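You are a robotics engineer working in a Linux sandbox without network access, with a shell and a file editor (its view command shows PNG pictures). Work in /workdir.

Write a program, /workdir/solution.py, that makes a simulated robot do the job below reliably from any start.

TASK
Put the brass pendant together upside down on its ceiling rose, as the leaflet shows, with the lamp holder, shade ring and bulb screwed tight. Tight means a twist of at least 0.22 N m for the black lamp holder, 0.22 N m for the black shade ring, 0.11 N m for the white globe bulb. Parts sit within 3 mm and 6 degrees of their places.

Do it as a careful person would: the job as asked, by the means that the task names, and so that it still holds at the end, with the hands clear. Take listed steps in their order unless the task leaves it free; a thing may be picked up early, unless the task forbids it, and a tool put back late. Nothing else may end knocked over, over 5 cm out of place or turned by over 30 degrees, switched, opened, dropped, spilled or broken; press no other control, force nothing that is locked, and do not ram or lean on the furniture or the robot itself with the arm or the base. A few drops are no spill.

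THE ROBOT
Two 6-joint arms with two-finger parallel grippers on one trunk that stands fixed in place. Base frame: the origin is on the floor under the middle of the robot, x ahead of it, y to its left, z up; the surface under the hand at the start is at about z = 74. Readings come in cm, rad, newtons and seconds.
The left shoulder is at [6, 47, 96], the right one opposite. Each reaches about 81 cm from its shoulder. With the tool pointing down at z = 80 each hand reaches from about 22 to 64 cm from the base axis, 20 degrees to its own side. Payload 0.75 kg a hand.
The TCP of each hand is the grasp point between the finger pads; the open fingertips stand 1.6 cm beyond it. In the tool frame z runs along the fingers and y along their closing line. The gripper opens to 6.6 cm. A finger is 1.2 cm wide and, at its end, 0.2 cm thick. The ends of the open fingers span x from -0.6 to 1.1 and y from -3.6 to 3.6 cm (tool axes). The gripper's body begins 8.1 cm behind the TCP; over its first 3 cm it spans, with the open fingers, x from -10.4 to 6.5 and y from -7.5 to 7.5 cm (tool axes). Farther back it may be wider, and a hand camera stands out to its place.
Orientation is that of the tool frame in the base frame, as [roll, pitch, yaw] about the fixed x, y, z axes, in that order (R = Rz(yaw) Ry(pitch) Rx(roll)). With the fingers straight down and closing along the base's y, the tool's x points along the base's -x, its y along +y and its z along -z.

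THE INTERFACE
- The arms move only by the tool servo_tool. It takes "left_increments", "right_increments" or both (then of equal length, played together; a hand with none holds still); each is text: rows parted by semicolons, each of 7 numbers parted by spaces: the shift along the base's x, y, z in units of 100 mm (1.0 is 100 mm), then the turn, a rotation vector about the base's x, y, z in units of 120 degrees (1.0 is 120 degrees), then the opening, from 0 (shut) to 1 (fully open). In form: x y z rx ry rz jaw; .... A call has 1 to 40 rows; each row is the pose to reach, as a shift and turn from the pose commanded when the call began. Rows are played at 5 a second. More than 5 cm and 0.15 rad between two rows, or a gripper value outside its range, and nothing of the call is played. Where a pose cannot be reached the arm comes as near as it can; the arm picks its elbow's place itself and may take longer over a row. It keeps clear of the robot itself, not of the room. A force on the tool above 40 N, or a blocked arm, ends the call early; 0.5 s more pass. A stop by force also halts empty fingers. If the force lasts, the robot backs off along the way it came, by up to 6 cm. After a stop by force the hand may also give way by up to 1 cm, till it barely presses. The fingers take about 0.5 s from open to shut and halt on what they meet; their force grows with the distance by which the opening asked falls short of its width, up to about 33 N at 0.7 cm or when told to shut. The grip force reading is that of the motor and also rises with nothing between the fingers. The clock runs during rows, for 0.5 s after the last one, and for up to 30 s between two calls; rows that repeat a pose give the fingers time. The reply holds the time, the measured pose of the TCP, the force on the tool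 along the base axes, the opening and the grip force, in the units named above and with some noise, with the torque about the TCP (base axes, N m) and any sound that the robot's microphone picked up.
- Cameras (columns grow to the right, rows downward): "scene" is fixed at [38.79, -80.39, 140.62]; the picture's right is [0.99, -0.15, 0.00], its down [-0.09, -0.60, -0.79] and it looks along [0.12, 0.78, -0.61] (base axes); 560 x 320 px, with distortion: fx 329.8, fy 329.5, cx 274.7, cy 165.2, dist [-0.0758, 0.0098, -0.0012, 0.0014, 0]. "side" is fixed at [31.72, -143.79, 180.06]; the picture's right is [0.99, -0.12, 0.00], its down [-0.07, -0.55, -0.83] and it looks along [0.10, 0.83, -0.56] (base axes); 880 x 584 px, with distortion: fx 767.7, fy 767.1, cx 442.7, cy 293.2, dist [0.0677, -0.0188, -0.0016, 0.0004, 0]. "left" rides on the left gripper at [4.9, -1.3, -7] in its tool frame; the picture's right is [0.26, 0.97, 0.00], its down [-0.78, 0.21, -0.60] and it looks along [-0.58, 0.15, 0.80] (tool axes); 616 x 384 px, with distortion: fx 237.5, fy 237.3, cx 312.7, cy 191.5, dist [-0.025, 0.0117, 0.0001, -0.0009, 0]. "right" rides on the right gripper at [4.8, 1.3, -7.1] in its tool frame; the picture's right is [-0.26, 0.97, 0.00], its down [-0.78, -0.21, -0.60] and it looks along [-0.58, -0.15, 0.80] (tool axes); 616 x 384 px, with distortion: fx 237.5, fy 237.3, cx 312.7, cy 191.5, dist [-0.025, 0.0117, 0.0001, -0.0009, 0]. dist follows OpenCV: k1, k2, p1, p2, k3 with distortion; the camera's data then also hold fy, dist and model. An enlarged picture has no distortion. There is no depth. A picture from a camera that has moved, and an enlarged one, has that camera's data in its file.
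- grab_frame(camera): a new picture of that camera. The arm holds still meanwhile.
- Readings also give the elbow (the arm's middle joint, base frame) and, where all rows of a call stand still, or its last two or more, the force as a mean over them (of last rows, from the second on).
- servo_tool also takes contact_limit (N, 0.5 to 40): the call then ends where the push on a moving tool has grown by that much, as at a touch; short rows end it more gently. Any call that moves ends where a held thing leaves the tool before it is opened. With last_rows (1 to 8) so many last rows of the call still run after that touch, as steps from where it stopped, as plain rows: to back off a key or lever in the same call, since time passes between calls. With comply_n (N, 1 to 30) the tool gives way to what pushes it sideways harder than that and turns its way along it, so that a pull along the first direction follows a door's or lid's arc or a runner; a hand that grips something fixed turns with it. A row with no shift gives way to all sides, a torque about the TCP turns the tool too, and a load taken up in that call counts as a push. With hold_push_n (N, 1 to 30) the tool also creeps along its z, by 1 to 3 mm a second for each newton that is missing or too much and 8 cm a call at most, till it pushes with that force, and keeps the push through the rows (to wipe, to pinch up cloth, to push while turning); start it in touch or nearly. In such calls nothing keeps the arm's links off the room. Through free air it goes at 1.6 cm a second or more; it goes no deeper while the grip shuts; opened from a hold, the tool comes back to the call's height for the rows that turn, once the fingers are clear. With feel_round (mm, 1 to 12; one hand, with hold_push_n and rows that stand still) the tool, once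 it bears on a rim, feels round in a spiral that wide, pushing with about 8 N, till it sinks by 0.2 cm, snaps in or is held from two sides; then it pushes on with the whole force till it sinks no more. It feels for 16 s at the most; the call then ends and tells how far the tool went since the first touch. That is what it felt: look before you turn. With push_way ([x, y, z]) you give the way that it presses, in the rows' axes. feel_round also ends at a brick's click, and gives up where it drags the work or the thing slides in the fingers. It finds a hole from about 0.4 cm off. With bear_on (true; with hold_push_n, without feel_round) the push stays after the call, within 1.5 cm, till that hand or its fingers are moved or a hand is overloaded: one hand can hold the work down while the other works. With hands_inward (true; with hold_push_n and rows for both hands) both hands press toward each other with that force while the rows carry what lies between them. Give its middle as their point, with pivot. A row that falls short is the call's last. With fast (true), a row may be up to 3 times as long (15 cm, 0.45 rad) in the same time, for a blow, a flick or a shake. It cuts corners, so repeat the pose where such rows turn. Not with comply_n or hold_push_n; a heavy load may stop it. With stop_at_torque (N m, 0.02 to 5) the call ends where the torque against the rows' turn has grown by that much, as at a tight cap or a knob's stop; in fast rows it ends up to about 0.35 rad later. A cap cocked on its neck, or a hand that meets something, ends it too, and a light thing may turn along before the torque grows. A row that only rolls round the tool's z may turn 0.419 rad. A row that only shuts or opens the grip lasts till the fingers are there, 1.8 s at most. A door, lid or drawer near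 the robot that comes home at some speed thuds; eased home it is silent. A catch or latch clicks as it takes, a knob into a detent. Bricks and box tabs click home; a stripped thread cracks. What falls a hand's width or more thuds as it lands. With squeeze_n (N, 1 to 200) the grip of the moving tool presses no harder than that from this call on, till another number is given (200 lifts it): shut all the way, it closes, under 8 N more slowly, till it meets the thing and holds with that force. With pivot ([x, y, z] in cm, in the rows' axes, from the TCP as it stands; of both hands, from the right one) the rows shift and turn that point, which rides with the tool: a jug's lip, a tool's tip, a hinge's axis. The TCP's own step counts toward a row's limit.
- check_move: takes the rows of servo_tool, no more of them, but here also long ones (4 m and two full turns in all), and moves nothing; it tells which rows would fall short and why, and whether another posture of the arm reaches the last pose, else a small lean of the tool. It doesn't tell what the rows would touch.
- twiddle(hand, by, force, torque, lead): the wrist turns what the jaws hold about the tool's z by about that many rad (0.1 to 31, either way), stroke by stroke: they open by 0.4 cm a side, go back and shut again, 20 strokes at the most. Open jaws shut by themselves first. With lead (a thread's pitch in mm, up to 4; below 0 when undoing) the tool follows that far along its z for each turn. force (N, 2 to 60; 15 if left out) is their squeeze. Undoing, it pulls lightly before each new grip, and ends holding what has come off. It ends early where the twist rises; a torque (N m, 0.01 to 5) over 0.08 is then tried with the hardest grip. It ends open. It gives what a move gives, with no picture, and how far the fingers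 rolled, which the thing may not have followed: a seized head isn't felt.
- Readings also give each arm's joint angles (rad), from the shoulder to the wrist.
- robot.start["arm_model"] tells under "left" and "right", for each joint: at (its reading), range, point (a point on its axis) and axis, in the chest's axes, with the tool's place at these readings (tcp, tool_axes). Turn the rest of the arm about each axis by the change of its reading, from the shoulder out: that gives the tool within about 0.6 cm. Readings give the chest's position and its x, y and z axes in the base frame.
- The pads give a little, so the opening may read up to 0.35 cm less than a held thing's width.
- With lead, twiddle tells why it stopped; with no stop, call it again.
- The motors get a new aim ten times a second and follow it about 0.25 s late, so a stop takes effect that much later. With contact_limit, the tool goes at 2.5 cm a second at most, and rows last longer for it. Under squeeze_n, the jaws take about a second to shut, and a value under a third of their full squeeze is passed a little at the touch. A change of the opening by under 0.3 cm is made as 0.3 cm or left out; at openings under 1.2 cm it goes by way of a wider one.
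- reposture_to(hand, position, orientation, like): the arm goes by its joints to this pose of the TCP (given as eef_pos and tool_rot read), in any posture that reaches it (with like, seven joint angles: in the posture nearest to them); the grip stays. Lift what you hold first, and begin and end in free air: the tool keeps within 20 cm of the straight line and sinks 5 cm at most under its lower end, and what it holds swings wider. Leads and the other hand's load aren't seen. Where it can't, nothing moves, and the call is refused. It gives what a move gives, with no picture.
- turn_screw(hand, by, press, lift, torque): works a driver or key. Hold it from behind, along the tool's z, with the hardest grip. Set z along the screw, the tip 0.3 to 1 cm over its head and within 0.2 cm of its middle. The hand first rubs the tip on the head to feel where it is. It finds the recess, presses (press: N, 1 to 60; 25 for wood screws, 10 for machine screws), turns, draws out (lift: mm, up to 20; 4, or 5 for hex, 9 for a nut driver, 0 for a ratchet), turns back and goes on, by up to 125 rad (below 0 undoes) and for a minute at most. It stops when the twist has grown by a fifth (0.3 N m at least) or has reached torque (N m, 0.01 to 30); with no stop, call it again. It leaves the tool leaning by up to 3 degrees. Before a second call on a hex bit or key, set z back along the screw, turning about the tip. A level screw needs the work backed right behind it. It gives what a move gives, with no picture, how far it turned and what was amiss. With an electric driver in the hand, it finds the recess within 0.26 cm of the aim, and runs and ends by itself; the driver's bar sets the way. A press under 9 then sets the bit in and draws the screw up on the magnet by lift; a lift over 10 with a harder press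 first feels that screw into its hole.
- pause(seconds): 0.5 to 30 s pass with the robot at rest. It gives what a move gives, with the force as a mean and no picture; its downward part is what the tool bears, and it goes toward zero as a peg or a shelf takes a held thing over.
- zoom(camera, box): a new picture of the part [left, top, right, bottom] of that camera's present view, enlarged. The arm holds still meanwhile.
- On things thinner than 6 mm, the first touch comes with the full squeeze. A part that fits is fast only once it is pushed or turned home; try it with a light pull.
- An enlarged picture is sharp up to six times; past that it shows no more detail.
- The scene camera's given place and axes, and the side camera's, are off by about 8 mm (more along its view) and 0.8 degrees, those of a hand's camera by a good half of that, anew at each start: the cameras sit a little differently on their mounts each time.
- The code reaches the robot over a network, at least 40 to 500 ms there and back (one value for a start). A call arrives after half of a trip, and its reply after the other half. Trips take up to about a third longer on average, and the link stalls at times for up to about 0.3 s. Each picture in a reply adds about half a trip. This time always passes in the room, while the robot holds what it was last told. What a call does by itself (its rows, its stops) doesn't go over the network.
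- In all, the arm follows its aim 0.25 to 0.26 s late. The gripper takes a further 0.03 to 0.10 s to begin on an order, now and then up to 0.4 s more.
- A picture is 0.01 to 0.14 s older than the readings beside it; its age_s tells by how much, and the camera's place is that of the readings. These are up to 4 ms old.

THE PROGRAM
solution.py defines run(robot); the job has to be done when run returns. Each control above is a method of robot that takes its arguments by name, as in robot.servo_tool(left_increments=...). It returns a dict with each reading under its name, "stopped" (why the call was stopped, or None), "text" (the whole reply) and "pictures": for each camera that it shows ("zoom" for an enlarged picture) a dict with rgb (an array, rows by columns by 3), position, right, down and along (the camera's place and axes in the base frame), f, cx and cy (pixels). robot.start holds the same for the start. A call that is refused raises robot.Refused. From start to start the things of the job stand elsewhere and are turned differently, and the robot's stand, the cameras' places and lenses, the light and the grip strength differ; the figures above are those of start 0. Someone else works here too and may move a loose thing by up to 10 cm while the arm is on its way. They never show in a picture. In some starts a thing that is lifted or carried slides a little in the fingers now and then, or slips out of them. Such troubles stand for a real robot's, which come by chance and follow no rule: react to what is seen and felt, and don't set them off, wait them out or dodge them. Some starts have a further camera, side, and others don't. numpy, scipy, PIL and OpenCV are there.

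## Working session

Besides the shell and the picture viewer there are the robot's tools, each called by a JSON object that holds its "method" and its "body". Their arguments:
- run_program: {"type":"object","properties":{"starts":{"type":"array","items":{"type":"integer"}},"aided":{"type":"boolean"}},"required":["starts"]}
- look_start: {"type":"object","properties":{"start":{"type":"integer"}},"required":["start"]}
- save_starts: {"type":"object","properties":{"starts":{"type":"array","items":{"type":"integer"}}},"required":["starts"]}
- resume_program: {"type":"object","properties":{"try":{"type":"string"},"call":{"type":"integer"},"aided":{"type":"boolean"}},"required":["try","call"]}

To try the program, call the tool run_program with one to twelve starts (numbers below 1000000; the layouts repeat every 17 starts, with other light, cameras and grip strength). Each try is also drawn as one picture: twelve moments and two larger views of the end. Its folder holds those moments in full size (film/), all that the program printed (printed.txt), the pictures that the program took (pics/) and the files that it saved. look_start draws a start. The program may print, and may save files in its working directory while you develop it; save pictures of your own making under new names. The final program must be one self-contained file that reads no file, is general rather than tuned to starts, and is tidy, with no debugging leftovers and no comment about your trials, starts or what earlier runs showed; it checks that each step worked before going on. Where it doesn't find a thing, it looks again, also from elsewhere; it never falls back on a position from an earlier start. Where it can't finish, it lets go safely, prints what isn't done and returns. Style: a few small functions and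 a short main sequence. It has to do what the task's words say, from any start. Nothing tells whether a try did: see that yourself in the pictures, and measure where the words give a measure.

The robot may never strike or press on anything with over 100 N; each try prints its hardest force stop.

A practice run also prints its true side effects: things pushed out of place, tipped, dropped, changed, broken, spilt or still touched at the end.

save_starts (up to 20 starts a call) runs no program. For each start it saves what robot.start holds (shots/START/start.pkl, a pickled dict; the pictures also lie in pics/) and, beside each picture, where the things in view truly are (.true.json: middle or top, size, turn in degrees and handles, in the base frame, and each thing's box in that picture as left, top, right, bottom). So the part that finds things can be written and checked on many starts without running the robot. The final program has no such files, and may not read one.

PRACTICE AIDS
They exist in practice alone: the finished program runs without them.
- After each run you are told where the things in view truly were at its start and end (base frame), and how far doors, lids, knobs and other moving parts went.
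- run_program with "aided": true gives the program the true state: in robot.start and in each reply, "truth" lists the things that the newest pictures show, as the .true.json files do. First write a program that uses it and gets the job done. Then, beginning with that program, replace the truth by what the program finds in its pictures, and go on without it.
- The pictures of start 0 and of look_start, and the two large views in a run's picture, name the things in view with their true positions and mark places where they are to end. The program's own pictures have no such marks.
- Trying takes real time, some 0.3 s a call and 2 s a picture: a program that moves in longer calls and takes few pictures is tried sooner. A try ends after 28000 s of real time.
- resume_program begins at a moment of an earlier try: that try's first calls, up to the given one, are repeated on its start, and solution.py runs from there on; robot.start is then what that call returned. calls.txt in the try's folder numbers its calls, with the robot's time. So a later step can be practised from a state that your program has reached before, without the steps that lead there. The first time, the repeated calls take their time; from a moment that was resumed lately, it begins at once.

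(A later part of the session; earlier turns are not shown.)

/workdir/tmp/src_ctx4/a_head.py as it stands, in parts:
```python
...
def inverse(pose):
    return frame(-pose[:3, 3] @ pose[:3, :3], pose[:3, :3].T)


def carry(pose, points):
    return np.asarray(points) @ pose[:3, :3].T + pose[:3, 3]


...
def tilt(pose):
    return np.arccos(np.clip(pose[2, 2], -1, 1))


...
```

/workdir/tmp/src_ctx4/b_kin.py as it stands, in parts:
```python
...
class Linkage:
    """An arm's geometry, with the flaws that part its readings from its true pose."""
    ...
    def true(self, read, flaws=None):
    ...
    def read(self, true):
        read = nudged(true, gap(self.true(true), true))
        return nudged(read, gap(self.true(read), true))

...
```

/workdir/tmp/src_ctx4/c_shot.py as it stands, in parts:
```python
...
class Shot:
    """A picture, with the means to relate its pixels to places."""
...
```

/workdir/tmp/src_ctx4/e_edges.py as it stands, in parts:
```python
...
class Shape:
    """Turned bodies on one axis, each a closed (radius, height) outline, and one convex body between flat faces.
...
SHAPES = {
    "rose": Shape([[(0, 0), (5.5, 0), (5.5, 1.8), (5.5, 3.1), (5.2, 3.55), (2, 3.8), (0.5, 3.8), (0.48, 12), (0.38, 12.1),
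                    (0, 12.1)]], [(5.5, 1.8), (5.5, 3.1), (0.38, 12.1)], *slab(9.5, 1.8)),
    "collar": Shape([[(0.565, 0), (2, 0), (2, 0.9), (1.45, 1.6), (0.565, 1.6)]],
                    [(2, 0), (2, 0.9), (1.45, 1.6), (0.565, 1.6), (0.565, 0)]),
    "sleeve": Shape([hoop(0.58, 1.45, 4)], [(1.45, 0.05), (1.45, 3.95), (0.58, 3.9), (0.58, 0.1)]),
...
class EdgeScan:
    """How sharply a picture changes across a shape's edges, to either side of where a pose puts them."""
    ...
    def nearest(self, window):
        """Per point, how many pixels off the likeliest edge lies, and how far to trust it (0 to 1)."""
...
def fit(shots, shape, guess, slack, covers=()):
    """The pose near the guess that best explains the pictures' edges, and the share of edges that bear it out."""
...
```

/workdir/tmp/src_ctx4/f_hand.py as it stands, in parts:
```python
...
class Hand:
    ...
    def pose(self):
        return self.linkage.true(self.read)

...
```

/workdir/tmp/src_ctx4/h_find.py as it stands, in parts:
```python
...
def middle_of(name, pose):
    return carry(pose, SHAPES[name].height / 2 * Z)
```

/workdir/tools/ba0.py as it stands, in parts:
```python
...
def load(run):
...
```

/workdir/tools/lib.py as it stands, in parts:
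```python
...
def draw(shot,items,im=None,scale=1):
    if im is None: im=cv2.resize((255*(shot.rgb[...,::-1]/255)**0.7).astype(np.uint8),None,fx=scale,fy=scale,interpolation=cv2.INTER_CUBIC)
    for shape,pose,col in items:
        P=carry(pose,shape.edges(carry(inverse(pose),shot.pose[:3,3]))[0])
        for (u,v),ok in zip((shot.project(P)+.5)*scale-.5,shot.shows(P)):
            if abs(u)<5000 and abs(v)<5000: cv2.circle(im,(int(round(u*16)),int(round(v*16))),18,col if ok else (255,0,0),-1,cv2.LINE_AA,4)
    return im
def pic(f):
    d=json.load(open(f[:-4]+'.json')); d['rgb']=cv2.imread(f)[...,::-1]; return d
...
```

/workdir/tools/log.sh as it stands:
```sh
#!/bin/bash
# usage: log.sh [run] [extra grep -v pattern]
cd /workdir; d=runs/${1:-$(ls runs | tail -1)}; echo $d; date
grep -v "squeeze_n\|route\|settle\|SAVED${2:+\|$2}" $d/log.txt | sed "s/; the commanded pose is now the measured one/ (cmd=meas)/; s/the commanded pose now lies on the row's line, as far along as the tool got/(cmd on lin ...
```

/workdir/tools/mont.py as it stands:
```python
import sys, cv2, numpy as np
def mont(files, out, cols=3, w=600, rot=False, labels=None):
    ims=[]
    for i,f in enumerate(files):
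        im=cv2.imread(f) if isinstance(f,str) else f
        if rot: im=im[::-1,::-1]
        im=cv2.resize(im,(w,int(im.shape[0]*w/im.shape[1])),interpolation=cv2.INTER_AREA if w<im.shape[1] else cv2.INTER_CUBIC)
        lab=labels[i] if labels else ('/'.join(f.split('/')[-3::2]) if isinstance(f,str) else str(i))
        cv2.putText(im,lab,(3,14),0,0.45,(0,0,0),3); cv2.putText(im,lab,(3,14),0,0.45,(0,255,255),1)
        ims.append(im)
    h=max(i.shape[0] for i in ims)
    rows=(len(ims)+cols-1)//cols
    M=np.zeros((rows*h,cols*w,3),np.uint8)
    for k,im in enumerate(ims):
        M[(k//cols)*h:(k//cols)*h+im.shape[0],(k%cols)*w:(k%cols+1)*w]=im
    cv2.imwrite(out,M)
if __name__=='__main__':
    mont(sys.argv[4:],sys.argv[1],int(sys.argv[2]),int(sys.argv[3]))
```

```bash
cd /workdir && cat > tools/brief.py <<'E'
import sys,re,glob,os
# compact digest of run logs
for d in sorted(sum((glob.glob('/workdir/runs/'+a+'*') for a in sys.argv[1:]),[])):
    if not os.path.exists(d+'/log.txt'): continue
    print('\n==',os.path.basename(d),end='')
    for l in open(d+'/log.txt'):
        m=re.match(r'\[(\d+) (\d+)s\] *(\S+) (.*)',l.strip())
        if not m: print('\n',l.strip()[:150],end=''); continue
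        c,t,k,r=m.groups(); r=re.sub(r' +',' ',r).replace('[ ','[').replace(' ]',']'); v=re.findall(r'\[[^\[\]]*\]',r)
        f=lambda s:[float(x) for x in re.split(r'[ ,]+',s.strip('[] '))]
        if k=='TAKE':
            import math; w=r.split(); print('\n%s %s:%s%d'%(c,w[0],w[1][0].upper(),round(-math.degrees(math.asin(f(v[2])[2])))),end='')
        elif k=='TROUBLE': print('\n!!',c,r,end='')
        elif k=='depth': print(' d'+v[0],end='')
        elif k=='slid': print(' slid',r.split(' rose')[0],end='')
        elif k=='down': print(' dn%.2f'%f(v[0])[2],end='')
        elif k=='seated': w=r.split(); print(' S(%.2f %.2f z%.2f)'%(float(w[1]),float(w[2]),f(v[0])[2]),end='')
        elif k=='stroke': print(' %.1f'%float(r.split()[0]),end='')
        elif k=='tight': print(' T'+v[0].replace(',','').replace('0.','.'),'F'+v[2].replace(',',''),'yaw',re.findall(r'yaw (\S+)',r)[-1],end='')
        elif k=='>' and 'STOP' in r and 'torque' not in r: print(' <<'+r[r.index('STOP'):][:70]+'>>',end='')
        elif k=='>' and 'feel' in r: print(' feel',end='')
        elif k=='vs':
            e=f(v[0])
            if max(map(abs,e))>0.35: print(' ERR',r.split()[1],v[0],end='')
        elif k.isupper() and k not in('FETCH','MOUNT','SAVED'): print(' {%s %s}'%(k,r[:80]),end='')
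print()
E
python3 tools/brief.py 021
```

```text
== 021_start34 ERR leaflet [-9.92 -1.73 -13.3]
54 washer:R0
83 rose:R-22 slid [7.2, 13.0, -0.2] 0.99
 [101 189s] SAVED
101 collar:L0
134 collar:R0 d[-0.05 -0.09 -0.89] dn0.01 S(0.71 0.92 z-0.06)
 [171 286s] SAVED
171 sleeve:L40 d[-0.11 0.11 -1.08] dn-0.07 S(0.84 0.68 z-0.05)
 [212 343s] SAVED
212 boss:R0 d[0.03 0.03 -0.71] dn-0.06 S(0.87 0.95 z0.02)
 [253 397s] SAVED
253 holder:R40 d[-0.06 0. -0.69] dn-0.09 S(0.71 0.87 z0.01)
 [291 441s] SAVED S(0.80 0.85 z-0.03) 5.0 10.0 15.0 20.0 24.9 25.2 S(0.79 0.85 z-0.01) T[.17 .19 .22 .24 .31 .33 .29 .42] F[-4.9 -4.7 17.3] yaw -95.0 S(0.80 0.82 z-0.02)
 [367 591s] SAVED
367 shade:R0 ERR shade [0.02 0.36 0.04] d[0.06 -0.05 -0.66] dn-0.07 S(0.74 1.00 z-0.05)
 [406 639s] SAVED
406 washer:R0 d[-0.01 0.02 -0.67] dn0.01 S(0.76 1.00 z0.01)
 [444 686s] SAVED
444 ring:R0 d[0.02 0.07 0.36] d[-0.13 -0.06 -0.34] feel d[-0.03 0.14 -2.01] dn-0.40 S(0.79 0.94 z0.04)
 [480 750s] SAVED S(0.75 0.82 z0.08) 5.0 10.0 15.0 19.0 S(0.70 0.89 z0.07) T[.3 .33 .35 .4] F[3.2 1.0 20.0] yaw -95.0 S(0.73 0.97 z0.07)
 [537 857s] SAVED
537 bulb:L-31 d[-0.07 -0.03 -0.66] dn-0.11 S(0.74 1.00 z0.00)
 [578 913s] SAVED S(0.81 1.00 z0.12) 5.0 10.0 15.0 19.1 S(0.81 0.99 z0.12) T[.05 .22 .24 .16] F[-4.4 -3.5 3.3] yaw -96.0 S(0.79 0.98 z0.17)
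 [645 1036s] SAVED
== 021_start41 ERR leaflet [-10.1 -0.57 -13.3]
54 washer:R0
83 rose:R22 slid [11.2, 5.1, -0.1] 0.98
 [100 171s] SAVED
100 collar:L0
131 collar:R0 d[0.01 -0.02 -0.95] dn0.04 S(0.69 0.94 z-0.07)
 [173 261s] SAVED
173 sleeve:R31 d[0.01 0.01 -0.63] dn-0.07 S(0.80 0.31 z-0.01)
 [212 304s] SAVED
212 boss:L40 d[0.12 0. -0.65] dn-0.12 S(0.89 0.94 z0.03)
 [251 348s] SAVED
251 holder:R-31 d[-0.01 -0.04 -0.73] dn-0.13 S(0.81 0.96 z-0.07)
 [291 396s] SAVED S(0.79 0.86 z-0.04) 5.0 10.0 15.0 20.0 25.0 25.5 S(0.75 0.86 z-0.03) T[.26 .27 .3 .36 .38] F[5.7 3.8 17.3] yaw -106.0 S(0.76 0.87 z-0.02)
 [376 539s] SAVED
376 shade:R0 d[0.14 0.06 -0.58] dn0.00 S(0.78 1.00 z-0.06)
 [415 579s] SAVED
415 washer:R0 d[0.1 -0.05 -0.75] dn-0.05 S(0.77 0.96 z0.01)
 [453 621s] SAVED
453 ring:R0 d[-0.01 -0.08 -0.75] dn-0.07 S(0.73 0.94 z0.00)
 [491 661s] SAVED S(0.72 0.87 z-0.01) 5.0 10.0 15.0 19.1 S(0.71 0.96 z0.01) T[.12 .21 .26 .26 .29 .34 .36 .35] F[3.5 2.2 17.9] yaw -106.0 S(0.71 0.93 z0.03)
 [555 765s] SAVED
555 bulb:L26
587 bulb:R-31 d[0.06 0.07 -0.02] d[-0.02 -0.09 -0.57] dn-0.02 S(0.74 1.00 z0.09)
 [628 868s] SAVED S(0.82 1.00 z0.15) 5.0 10.0 15.0 18.9 S(0.82 1.00 z0.15) T[.15 .22 .26] F[-0.5 -2.2 7.9] yaw -106.0 S(0.83 1.00 z0.16)
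 [700 980s] SAVED
== 021_start50 ERR leaflet [-10.1 -0.54 -13.3] ERR block [-0.1 -0.37 -0.02] ERR bulb [-0.11 -0.38 -0.02] ERR sleeve [-0.06 -0.37 -0.]
54 boss:L0
84 washer:R0
116 rose:R22 <<STOP:stopped in row 15 (right hand): the held thing left the tool; the>>
!! 129 the rose slipped out of the fingers
 [129 208s] SAVED ERR leaflet [-10.1 -0.54 -13.3] ERR block [-0.09 -0.36 -0.02] ERR bulb [-0.13 -0.38 -0.02] ERR sleeve [-0.05 -0.38 -0.01] ERR holder [-0.1 -0.36 -0.01]
181 rose:R12 slid [11.3, 2.9, 0.6] 0.99
 [199 333s] SAVED
199 collar:L22 d[-0.03 0.06 -0.91] dn0.13 S(0.66 0.96 z-0.08)
 [239 381s] SAVED
239 sleeve:L22 ERR sleeve [-0.03 -0.37 -0.08] ERR sleeve [0.03 -0.37 -0.13] d[0.07 -0.11 -0.61] dn0.04 S(0.81 0.47 z-0.13)
 [278 426s] SAVED
278 boss:R22 d[-0.01 -0.03 -0.81] dn-0.03 S(0.93 1.00 z-0.04)
 [319 475s] SAVED
319 holder:L22 ERR holder [-0.02 -0.37 -0.11] ERR holder [0.01 -0.39 -0.12] d[-0.02 -0.01 -0.6] dn-0.00 S(0.72 0.82 z-0.05)
 [358 516s] SAVED S(0.80 0.85 z-0.09) 5.0 10.0 15.0 20.0 24.9 25.5 S(0.82 0.77 z-0.09) T[.29 .27 .1 .23 .27 .29 .34 .36 .38] F[4.6 3.3 12.9] yaw -96.0 S(0.82 0.83 z-0.07)
 [439 657s] SAVED
439 shade:R0 ERR shade [-0.02 -0.36 -0.18] ERR shade [0.02 -0.42 -0.22] d[-0.02 -0.05 0.02] d[0.04 0.12 0.3] d[-0.07 0.06 0.2] d[-0.02 0.02 -0.1] d[-0. 0.07 0.17] d[0.01 -0.07 0.16] d[0.19 0.08 -0.29] d[0.41 -0.13 -1.52] dn-0.13 S(0.81 0.98 z-0.05)
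 [528 757s] SAVED
528 washer:R0 d[-0.05 -0.05 -0.87] dn-0.02 S(0.72 1.00 z0.05)
 [566 799s] SAVED
566 ring:R0 d[0.07 0.12 0.24] d[0.04 -0.07 0.06] <<STOP:stopped in row 3 (right hand): it sank and bears again, or is hel>> d[0.09 0.02 -1.49] dn0.12 S(0.76 0.97 z0.08)
 [601 844s] SAVED S(0.73 0.88 z0.09) 5.0 10.0 15.0 19.1 S(0.71 0.93 z0.08) T[.08 .23 .25 .3 .31 .35 .4] F[-1.4 -3.8 13.6] yaw -96.0 S(0.72 0.93 z0.11)
 [670 948s] SAVED
670 bulb:L-31 ERR bulb [-0.11 -0.43 -0.12] ERR bulb [-0.11 -0.46 -0.14] d[-0.03 -0.11 -0.36] d[-0.05 -0.04 -0.76] dn-0.21 S(0.77 1.00 z0.04)
 [713 1006s] SAVED S(0.83 0.99 z0.00) 5.0 10.0 15.0 18.8 S(0.81 0.99 z0.01) T[.14 .13 .0 .16 .24 .18 .23] F[1.4 -0.7 5.7] yaw -97.0 S(0.83 0.99 z0.05)
 [792 1130s] SAVED
```

```bash
cd /workdir && sed -i "s/if not m: print/if not m and 'SAVED' in l: continue\n        if not m: print/; s/if max(map(abs,e))>0.35:/if max(map(abs,e))>0.6 and 'leaflet' not in r:/" tools/brief.py && cat tools/lib.py && W=230 tools/log.sh 021_start50 "lookout\|handy\|reposture\|calib\|stop_at" | awk -F'[][ ]' '$2>=455 && $2<=528'
```

```text
import sys,time,pickle,glob,json,os; sys.path.insert(0,'/workdir/tools')
from mont import mont
for _f in sorted(glob.glob('/workdir/src/[a-y]_*.py')): exec(compile(open(_f).read(),_f,'exec'))
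note=lambda *a,**k: print(*a)
np.set_printoptions(suppress=True,linewidth=200,precision=2)
def draw(shot,items,im=None,scale=1):
    if im is None: im=cv2.resize((255*(shot.rgb[...,::-1]/255)**0.7).astype(np.uint8),None,fx=scale,fy=scale,interpolation=cv2.INTER_CUBIC)
    for shape,pose,col in items:
        P=carry(pose,shape.edges(carry(inverse(pose),shot.pose[:3,3]))[0])
        for (u,v),ok in zip((shot.project(P)+.5)*scale-.5,shot.shows(P)):
            if abs(u)<5000 and abs(v)<5000: cv2.circle(im,(int(round(u*16)),int(round(v*16))),18,col if ok else (255,0,0),-1,cv2.LINE_AA,4)
    return im
def pic(f):
    d=json.load(open(f[:-4]+'.json')); d['rgb']=cv2.imread(f)[...,::-1]; return d
def linkages(n):
    st=pickle.load(open(f'/workdir/shots/{n}/start.pkl','rb'))
    return {s:Linkage(np.add(st['arm_model'][s]['point'][1],st['chest position']),inverse(read_pose(st,s))@camera_frame(st['pictures'][s])) for s in('left','right')}
def survey(run,n=None):
    d=pickle.load(open(f'/workdir/runs/{run}/dev.pkl','rb')); 
    if 'links' in d:
        K={s:Linkage(*l) for s,l in zip(('left','right'),d['links'])}
    else: K=linkages(int(run.split('start')[1]))
    for k,f in zip(K.values(),d['flaws']): k.flaws=f
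    fs=sorted(glob.glob(f'/workdir/runs/{run}/pics/*_left.png')+glob.glob(f'/workdir/runs/{run}/pics/*_right.png'),key=lambda f:int(os.path.basename(f).split('_')[0]))[:n]
    S=[Shot(pic(f),K[f.split('_')[-1][:-4]]) for f in fs]
    for s,f in zip(S,fs): s.file=f
    return d,K,S
def runname(n): return os.path.basename(glob.glob(f'/workdir/runs/01[67]_start{n}')[0])
def true_poses(T):
    W={}
    for n,t in T.items():
        R=turn(np.radians(t["yaw"])*Z); W[n]=frame([*t["centre"][:2],TABLE],R)
        if n=="leaflet":
            R=turn(np.radians(t["yaw"]+90)*Z); W[n]=frame(W[n][:3,3]-9.65*R[:,0],R)
    return W
[458 678s] hold [ 0.01 -6.72 6.53] [ -0.08 -17.3 ] 0.26
[458 678s] vs truth shade [ 0.19 -0.24 -0.27] tilt 1.1/2
[459 678s] vs truth rose [-0.1 -0.22 -0.06] tilt 0.0/0
[468 687s] lower [ 0.07 0.01 -0.77] [ 0.23 0.22 -0.16] 2
[469 687s] hold [ 0.04 -6.75 6.59] [ 0.52 -16.6 ] 0.26
[469 687s] vs truth shade [ 0.23 -0.27 -0.23] tilt 1.1/1
[469 687s] depth [-0.02 -0.05 0.02] [-1.5, -3.5, -2.7] shade [36.1, -7.0, 91.9] yaw -58.0 tilt 1 | rose [36.5, -7.0, 80.0] yaw -96.0 tilt 0
[471 693s] hold [ 0.01 -6.76 6.53] [ -0.27 -17.03] 0.26
[471 693s] vs truth shade [ 0.21 -0.29 -0.16] tilt 0.6/0
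[471 693s] depth [0.04 0.12 0.3 ] [0.4, 1.2, -1.6] shade [36.2, -6.8, 92.1] yaw -58.0 tilt 0 | rose [36.5, -7.0, 80.0] yaw -96.0 tilt 0
[476 698s] hold [ 0.01 -6.76 6.6 ] [ 0.73 -16.59] 0.26
[476 698s] vs truth shade [ 0.17 -0.3 -0.28] tilt 0.7/1
[477 698s] vs truth rose [-0.11 -0.23 -0.09] tilt 0.0/0
[484 705s] lower [ 0.04 -0.04 -0.92] [-0.51 0.18 0.27] 2
[485 705s] hold [ 0.01 -6.75 6.55] [ -0.28 -17.11] 0.26
[485 705s] vs truth shade [ 0.15 -0.27 -0.18] tilt 0.7/1
[485 705s] depth [-0.07 0.06 0.2 ] [-0.2, -0.2, -0.7] shade [36.2, -6.9, 92.0] yaw -59.0 tilt 1 | rose [36.5, -7.0, 80.0] yaw -96.0 tilt 0
[487 710s] hold [-0.05 -6.81 6.42] [ 0.75 -16.49] 0.26
[487 710s] vs truth shade [ 0.14 -0.21 -0.19] tilt 0.7/0
[487 710s] depth [-0.02 0.02 -0.1 ] [0.1, -1.4, -1.0] shade [36.2, -7.0, 91.7] yaw -58.0 tilt 0 | rose [36.5, -7.0, 80.0] yaw -96.0 tilt 0
[492 715s] hold [-0.06 -6.77 6.55] [ 1.95 -16.5 ] 0.26
[492 715s] vs truth shade [ 0.18 -0.22 -0.27] tilt 1.3/1
[493 715s] vs truth rose [-0.09 -0.22 -0.11] tilt 0.0/0
[499 722s] lower [-0.02 -0. -0.91] [-0.46 0.17 -0.13] 2
[500 722s] hold [-0.05 -6.72 6.52] [ 0.7 -17.13] 0.26
[500 722s] vs truth shade [ 0.14 -0.24 -0.24] tilt 1.0/2
[500 722s] depth [-0. 0.07 0.17] [3.1, 6.4, -1.3] shade [36.3, -6.9, 92.0] yaw -59.0 tilt 2 | rose [36.5, -7.0, 80.0] yaw -96.0 tilt 0
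[502 728s] hold [-0.04 -6.73 6.48] [ 0.95 -17.13] 0.26
[502 728s] vs truth shade [ 0.15 -0.28 -0.15] tilt 0.8/1
[502 728s] depth [ 0.01 -0.07 0.16] [-0.4, 1.4, -3.4] shade [36.3, -7.0, 91.9] yaw -59.0 tilt 1 | rose [36.5, -7.0, 80.0] yaw -96.0 tilt 0
[507 733s] hold [-0.04 -6.73 6.57] [ 2.15 -16.87] 0.26
[507 733s] vs truth shade [ 0.16 -0.29 -0.27] tilt 1.0/1
[508 733s] vs truth rose [-0.09 -0.24 -0.12] tilt 0.0/0
[518 742s] lower [ 0.17 -0.05 0.14] [ 0. -0.03 -0.51] 0
[519 742s] hold [-0.12 -7.2 6.08] [ 2.71 -11.96] 0.29
[519 742s] vs truth shade [ 0.32 -0.3 -0.32] tilt 4.9/5
[519 742s] depth [ 0.19 0.08 -0.29] [0.0, 6.3, 3.9] shade [36.1, -6.8, 91.6] yaw -58.0 tilt 5 | rose [36.5, -7.0, 80.0] yaw -96.0 tilt 0
[521 748s] hold [-0.36 -6.97 6.35] [ 3.77 -14.52] 0.26
[521 748s] vs truth shade [ 0.24 -0.25 -0.05] tilt 2.2/2
[521 748s] depth [ 0.41 -0.13 -1.52] [1.4, 1.3, -2.2] shade [36.5, -7.1, 90.1] yaw -57.0 tilt 2 | rose [36.5, -7.0, 80.0] yaw -96.0 tilt 0
[523 754s] down [ 0.09 -0.09 -0.13] [1.2, 0.0, 0.4] shade [36.4, -7.0, 88.5] yaw -59.0 tilt 0 | rose [36.5, -7.0, 80.0] yaw -96.0 tilt 0
[528 757s] seated shade 0.805 0.976 [-0.05 0.07 -0.05] 0.378
[528 757s] vs truth shade [-0.05 -0.18 -0.18] tilt 0.4/0
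[528 757s] FETCH washer 0.209
[528 757s] TAKE washer right [ 41.31 -32.9 75.72] z [ 0. 0. -1.] x [-0.9 -0.44 -0. ]
```

```bash
cd /workdir && ls runs/021_start50/fit_04[5-7]* && python3 tools/mont.py tmp/m.jpg 2 616 runs/021_start50/fit_0458* runs/021_start50/fit_0459* runs/021_start50/fit_0469* runs/021_start34/fit_0*_shade_*[0-9].jpg | tail -1; ls runs/021_start34/fit_0*_shade_*
```

```text
runs/021_start50/fit_0454_shade_41.jpg
runs/021_start50/fit_0458_shade_42.jpg
runs/021_start50/fit_0459_holder_43.jpg
runs/021_start50/fit_0469_shade_44.jpg
runs/021_start50/fit_0471_shade_45.jpg
runs/021_start50/fit_0476_shade_46.jpg
runs/021_start50/fit_0477_holder_47.jpg
runs/021_start34/fit_0371_shade_39.jpg
runs/021_start34/fit_0382_shade_40.jpg
runs/021_start34/fit_0386_shade_41.jpg
runs/021_start34/fit_0400_shade_43.jpg
runs/021_start34/fit_0406_shade_44.jpg
```

View /workdir/tmp/m.jpg

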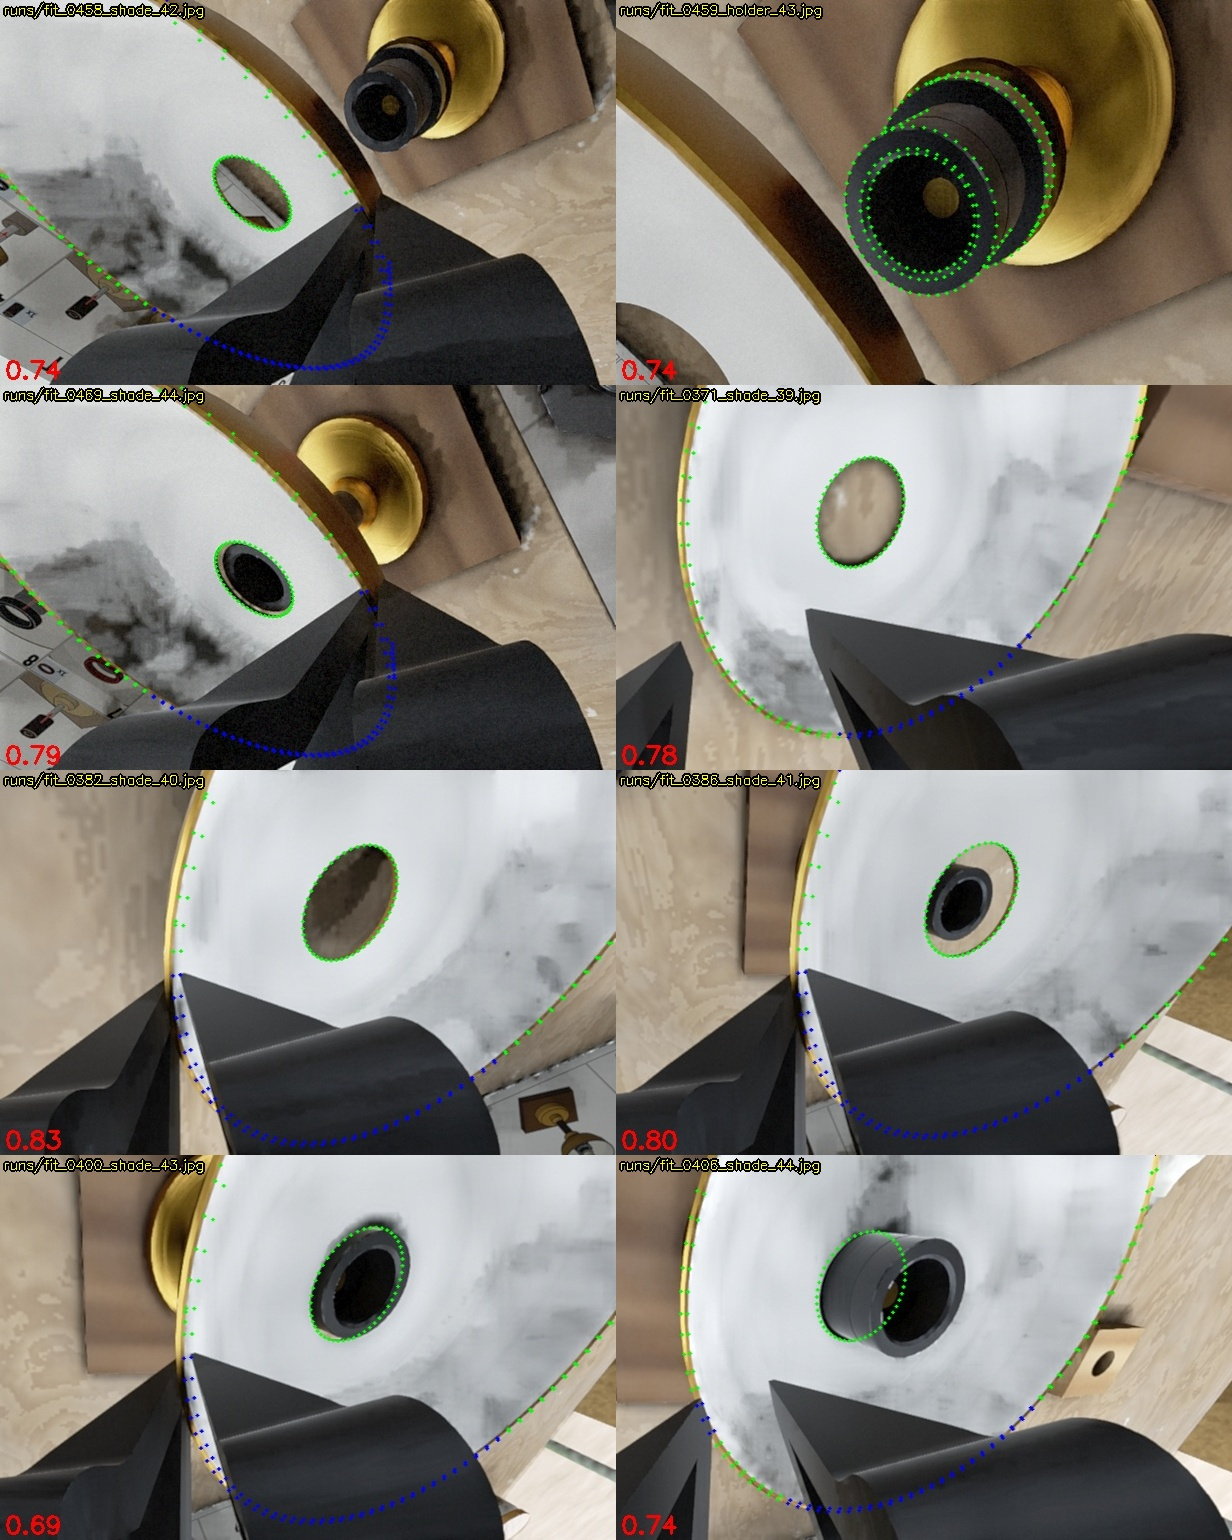

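```bash
cd /workdir && cat >> tools/lib.py <<'E'
import re
def fits(run,name=None):
    """the recorded zoom fits of a run, each with its Shot and (if logged) true centre"""
    D=f'/workdir/runs/{run}'; d=pickle.load(open(D+'/dev.pkl','rb'))
    K=[Linkage(*l) for l in d['links']]
    for k,f in zip(K,d['flaws']): k.flaws=f
    idx={}
    for j in glob.glob(D+'/pics/*zoom*.json'):
        m=json.load(open(j)); idx.setdefault((round(m['f'],1),round(m['cx'],1),round(m['cy'],1)),[]).append(j[:-5]+'.png')
    log=open(D+'/log.txt').read().split('\n')
    for F in d['fits']:
        if name and F['name'] not in name.split(): continue
        s=F['shots'][0]; c=[f for f in idx.get((round(s['f'],1),round(s['c'][0],1),round(s['c'][1],1)),[]) if abs(cv2.imread(f).astype(float).sum()-s['sum'])<1]
        if not c: continue
        p=pic(c[0]); F['shot']=min((Shot(p,k,s['opening']) for k in K),key=lambda S:abs(S.pose-s['pose']).sum())
        F['call']=int(F['file'].split('_')[1]); L=[l for l in log if l.startswith('[%d '%F['call'])]
        F['kind']='hold' if any(' hold [' in l for l in L) else 'seated' if any(' seated ' in l for l in L) else 'table'
        e=[l for l in L if 'vs truth' in l]; F['true']=None
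        if e and F['name'] in SHAPES and F['name'] in e[0]: F['true']=middle_of(F['name'],F['pose'])-np.array(re.findall(r'\[([^\[\]]*)\]',e[0])[1].split(),float)
        F['cov']=[(SHAPES[n],q) for n,q in F['covers'] if n in SHAPES]
        yield F
E
cat > tmp/sh1.py <<'E'
exec(open('/workdir/tools/lib.py').read())
for run in ['020_start45','021_start34','021_start41','021_start50']:
    for F in fits(run,'shade'):
        print(run,F['call'],F['kind'],round(F['q'],2),middle_of('shade',F['pose'])-F['true'],round(np.degrees(tilt(F['pose'])),1),F['shot'].focal[0],carry(inverse(F['pose']),F['shot'].pose[:3,3]))
        if F['call'] in(382,458):
            cv2.imwrite('/workdir/tmp/s%d.png'%F['call'],draw(F['shot'],[(SHAPES['shade'],F['pose'],(0,255,0))],scale=2))
        if F['call']>476: break
E
python3 tmp/sh1.py; python3 tools/mont.py tmp/m.jpg 1 1232 tmp/s382.png tmp/s458.png
```

```text
020_start45 422 table 0.79 [ 0.07  0.1  -0.02] 0.0 405.8 [ -0.36 -10.46  16.79]
020_start45 433 hold 0.85 [ 0.04  0.22 -0.02] 1.0 337.7 [  0.1  -10.8   11.49]
020_start45 438 hold 0.74 [ 0.01  0.14 -0.03] 0.1 331.5 [  0.02 -10.84  11.34]
020_start45 452 hold 0.69 [0.   0.14 0.01] 0.6 331.5 [  0.09 -10.78  11.42]
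020_start45 458 seated 0.78 [ 0.    0.07 -0.1 ] 0.1 381.8 [  0.14 -10.73  15.43]
021_start34 371 table 0.78 [ 0.01  0.31 -0.02] 0.0 387.4 [ -1.37 -10.78  15.69]
021_start34 382 hold 0.83 [0.02 0.36 0.04] 2.1 335.2 [ -1.53 -10.94  11.16]
021_start34 386 hold 0.8 [0.02 0.3  0.04] 0.1 327.9 [ -1.59 -10.95  11.05]
021_start34 400 hold 0.69 [0.01 0.31 0.07] 0.4 326.7 [ -1.55 -10.94  10.96]
021_start34 406 seated 0.74 [ 0.04  0.22 -0.02] 0.1 383.4 [-10.8    1.52  15.17]
021_start41 380 table 0.77 [-0.12 -0.06 -0.06] 0.0 365.4 [-10.51   5.83  14.39]
021_start41 391 hold 0.85 [-0.05 -0.08 -0.09] 0.6 283.9 [-10.32   6.06   9.13]
021_start41 395 hold 0.71 [-0.01 -0.02 -0.11] 1.1 283.9 [-10.25   6.2    9.13]
021_start41 409 hold 0.66 [ 0.03  0.03 -0.08] 1.5 283.1 [-10.28   6.06   9.19]
021_start41 415 seated 0.78 [-0.16 -0.03 -0.06] 0.7 338.2 [-2.67 11.31 13.43]
021_start50 443 table 0.78 [-0.02 -0.36 -0.18] 0.0 362.5 [-11.45   7.04  14.46]
021_start50 454 hold 0.78 [ 0.02 -0.42 -0.22] 2.1 306.2 [-11.53   6.36  10.45]
021_start50 458 hold 0.74 [ 0.19 -0.24 -0.27] 1.1 300.1 [-11.64   6.28  10.31]
021_start50 469 hold 0.79 [ 0.23 -0.27 -0.23] 1.1 302.1 [-11.54   6.26  10.58]
021_start50 471 hold 0.78 [ 0.21 -0.29 -0.16] 0.6 302.1 [-11.68   6.2   10.36]
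021_start50 476 hold 0.78 [ 0.17 -0.3  -0.28] 0.7 302.1 [-11.52   6.26  10.6 ]
021_start50 485 hold 0.79 [ 0.15 -0.27 -0.18] 0.7 302.1 [-11.67   6.22  10.36]
```

View /workdir/tmp/m.jpg

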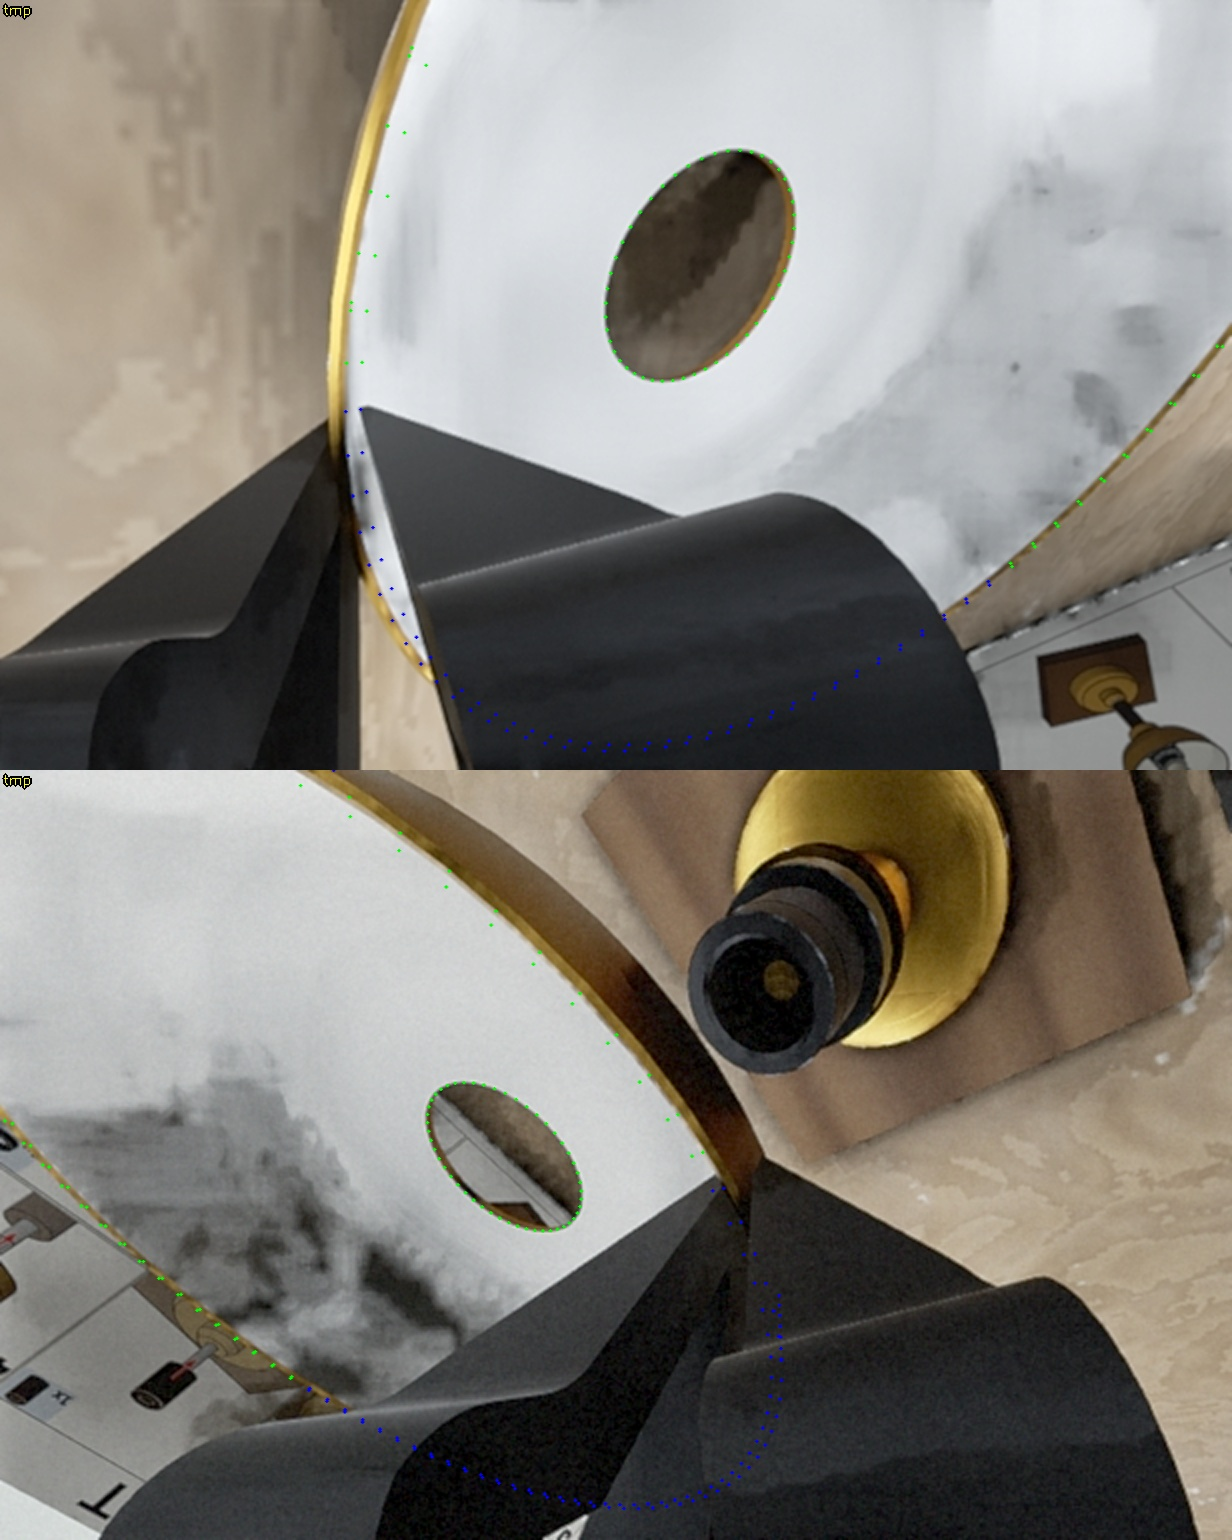

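```bash
cd /workdir && cat > tmp/sh2.py <<'E'
exec(open('/workdir/tools/lib.py').read())
A=[(run,F) for run in ['020_start45','021_start34','021_start41','021_start50'] for F in fits(run,'shade') if F['call']<472 or run[-2:]!='50']
body=SHAPES['shade'].bodies
def go(c,v=0):
    sh=Shape(body,c); qs=[]
    for run,F in A:
        p,q=fit([F['shot']],sh,F['guess'],F['slack'],F['cov']); 
        sc=EdgeScan(F['shot'],sh,p,12,F['cov']); o,t=sc.nearest(2); qs.append((q,np.mean(np.minimum(o**2,2))**.5))
        if v: print(run,F['call'],F['kind'],round(q,2),qs[-1][1].round(2),middle_of('shade',F['pose'])-F['true'],middle_of('shade',p)-F['true'],round(np.degrees(tilt(p)),1))
    print(c,np.mean(qs,0).round(3).tolist())
go([(8.32,4.3),(2.08,.2)],1)
for r,h,r2 in [(8.26,4.3,2.08),(8.38,4.3,2.08),(8.32,4.22,2.08),(8.32,4.38,2.08),(8.32,4.3,2.11),(8.32,4.3,2.05)]: go([(r,h),(r2,.2)])
E
python3 tmp/sh2.py; for r in 020_start45 021_start34 021_start41 021_start50; do grep -A8 "MOUNT shade" runs/$r/log.txt | grep "truth rose"; done
```

```text
020_start45 422 table 0.85 0.71 [ 0.07  0.1  -0.02] [0.05 0.09 0.1 ] 0.0
020_start45 433 hold 0.84 0.47 [ 0.04  0.22 -0.02] [ 0.05  0.22 -0.02] 1.2
020_start45 438 hold 0.81 0.49 [ 0.01  0.14 -0.03] [ 0.01  0.14 -0.02] 0.2
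020_start45 452 hold 0.62 0.91 [0.   0.14 0.01] [0.01 0.14 0.03] 0.3
020_start45 458 seated 0.82 0.68 [ 0.    0.07 -0.1 ] [-0.    0.07 -0.  ] 0.2
021_start34 371 table 0.87 0.69 [ 0.01  0.31 -0.02] [-0.03  0.21  0.13] 0.0
021_start34 382 hold 0.83 0.6 [0.02 0.36 0.04] [0.02 0.36 0.04] 2.1
021_start34 386 hold 0.81 0.53 [0.02 0.3  0.04] [0.03 0.31 0.05] 0.5
021_start34 400 hold 0.65 0.8 [0.01 0.31 0.07] [0.01 0.31 0.09] 0.3
021_start34 406 seated 0.77 0.79 [ 0.04  0.22 -0.02] [0.03 0.24 0.05] 0.5
021_start41 380 table 0.79 0.8 [-0.12 -0.06 -0.06] [-0.27 -0.02  0.1 ] 0.0
021_start41 391 hold 0.83 0.35 [-0.05 -0.08 -0.09] [-0.06 -0.07 -0.06] 0.5
021_start41 395 hold 0.77 0.62 [-0.01 -0.02 -0.11] [-0.03  0.01 -0.06] 2.0
021_start41 409 hold 0.69 0.76 [ 0.03  0.03 -0.08] [ 0.01  0.04 -0.02] 1.7
021_start41 415 seated 0.79 0.79 [-0.16 -0.03 -0.06] [-0.18 -0.05 -0.  ] 0.7
021_start50 443 table 0.84 0.79 [-0.02 -0.36 -0.18] [-0.24 -0.23  0.02] 0.0
021_start50 454 hold 0.84 0.74 [ 0.02 -0.42 -0.22] [ 0.01 -0.41 -0.2 ] 2.1
021_start50 458 hold 0.82 0.75 [ 0.19 -0.24 -0.27] [ 0.17 -0.27 -0.29] 0.4
021_start50 469 hold 0.8 0.83 [ 0.23 -0.27 -0.23] [ 0.19 -0.29 -0.19] 1.2
021_start50 471 hold 0.79 0.85 [ 0.21 -0.29 -0.16] [ 0.2  -0.31 -0.19] 1.4
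[(8.32, 4.3), (2.08, 0.2)] [0.791, 0.697]
[(8.26, 4.3), (2.08, 0.2)] [0.755, 0.73]
[(8.38, 4.3), (2.08, 0.2)] [0.819, 0.651]
[(8.32, 4.22), (2.08, 0.2)] [0.82, 0.647]
[(8.32, 4.38), (2.08, 0.2)] [0.746, 0.754]
[(8.32, 4.3), (2.11, 0.2)] [0.743, 0.75]
[(8.32, 4.3), (2.05, 0.2)] [0.782, 0.738]
[439 798s]     vs truth rose [ 0.05  0.03 -0.03] tilt 0.0/0
[387 617s]     vs truth rose [-0.05  0.25  0.03] tilt 0.0/0
[396 560s]     vs truth rose [-0.28  0.03  0.  ] tilt 0.0/0
[459 678s]     vs truth rose [-0.1  -0.22 -0.06] tilt 0.0/0
```

```bash
cd /workdir && sed -i '/^go(/,$d' tmp/sh2.py && cat >> tmp/sh2.py <<'E'
for r,h,r2 in [(8.42,4.3,2.08),(8.46,4.3,2.08),(8.38,4.22,2.08),(8.42,4.22,2.08),(8.32,4.14,2.08),(8.38,4.14,2.08),(8.32,4.22,2.06),(8.32,4.14,2.06),(8.35,4.2,2.07)]: go([(r,h),(r2,.2)])
go([(8.35,4.2),(2.07,.2)],1)
E
python3 tmp/sh2.py; python3 -c "
import json,glob
for t in json.load(open(glob.glob('/workdir/shots/0/pics/*scene*.true.json')[0])):
    if 'dome' in str(t): print(t)"
```

```text
[(8.42, 4.3), (2.08, 0.2)] [0.836, 0.619]
[(8.46, 4.3), (2.08, 0.2)] [0.84, 0.591]
[(8.38, 4.22), (2.08, 0.2)] [0.863, 0.414]
[(8.42, 4.22), (2.08, 0.2)] [0.847, 0.41]
[(8.32, 4.14), (2.08, 0.2)] [0.859, 0.508]
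[(8.38, 4.14), (2.08, 0.2)] [0.847, 0.399]
[(8.32, 4.22), (2.06, 0.2)] [0.833, 0.649]
[(8.32, 4.14), (2.06, 0.2)] [0.855, 0.473]
[(8.35, 4.2), (2.07, 0.2)] [0.856, 0.506]
020_start45 422 table 0.92 0.36 [ 0.07  0.1  -0.02] [ 0.07  0.18 -0.  ] 0.0
020_start45 433 hold 0.92 0.14 [ 0.04  0.22 -0.02] [0.04 0.17 0.02] 1.0
020_start45 438 hold 0.88 0.38 [ 0.01  0.14 -0.03] [0.   0.1  0.02] 0.7
020_start45 452 hold 0.68 0.84 [0.   0.14 0.01] [-0.    0.07  0.1 ] 1.5
020_start45 458 seated 0.81 0.63 [ 0.    0.07 -0.1 ] [ 0.03  0.14 -0.02] 0.4
021_start34 371 table 0.92 0.35 [ 0.01  0.31 -0.02] [-0.    0.3   0.03] 0.0
021_start34 382 hold 0.91 0.32 [0.02 0.36 0.04] [0.01 0.33 0.08] 1.9
021_start34 386 hold 0.9 0.39 [0.02 0.3  0.04] [0.02 0.29 0.07] 0.1
021_start34 400 hold 0.71 0.77 [0.01 0.31 0.07] [0.01 0.29 0.09] 0.4
021_start34 406 seated 0.85 0.56 [ 0.04  0.22 -0.02] [0.05 0.31 0.06] 0.4
021_start41 380 table 0.82 0.79 [-0.12 -0.06 -0.06] [-0.24 -0.03  0.16] 0.0
021_start41 391 hold 0.86 0.44 [-0.05 -0.08 -0.09] [-0.08 -0.06 -0.05] 0.8
021_start41 395 hold 0.86 0.44 [-0.01 -0.02 -0.11] [-0.07  0.01 -0.03] 1.7
021_start41 409 hold 0.81 0.69 [ 0.03  0.03 -0.08] [-0.03  0.04  0.01] 2.0
021_start41 415 seated 0.88 0.51 [-0.16 -0.03 -0.06] [-0.14 -0.04  0.08] 0.6
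021_start50 443 table 0.86 0.6 [-0.02 -0.36 -0.18] [-0.08 -0.33 -0.11] 0.0
021_start50 454 hold 0.88 0.5 [ 0.02 -0.42 -0.22] [-0.03 -0.34 -0.12] 1.4
021_start50 458 hold 0.91 0.27 [ 0.19 -0.24 -0.27] [ 0.15 -0.22 -0.22] 1.7
021_start50 469 hold 0.87 0.59 [ 0.23 -0.27 -0.23] [ 0.16 -0.22 -0.11] 1.4
021_start50 471 hold 0.88 0.55 [ 0.21 -0.29 -0.16] [ 0.17 -0.26 -0.11] 1.3
[(8.35, 4.2), (2.07, 0.2)] [0.856, 0.506]
```

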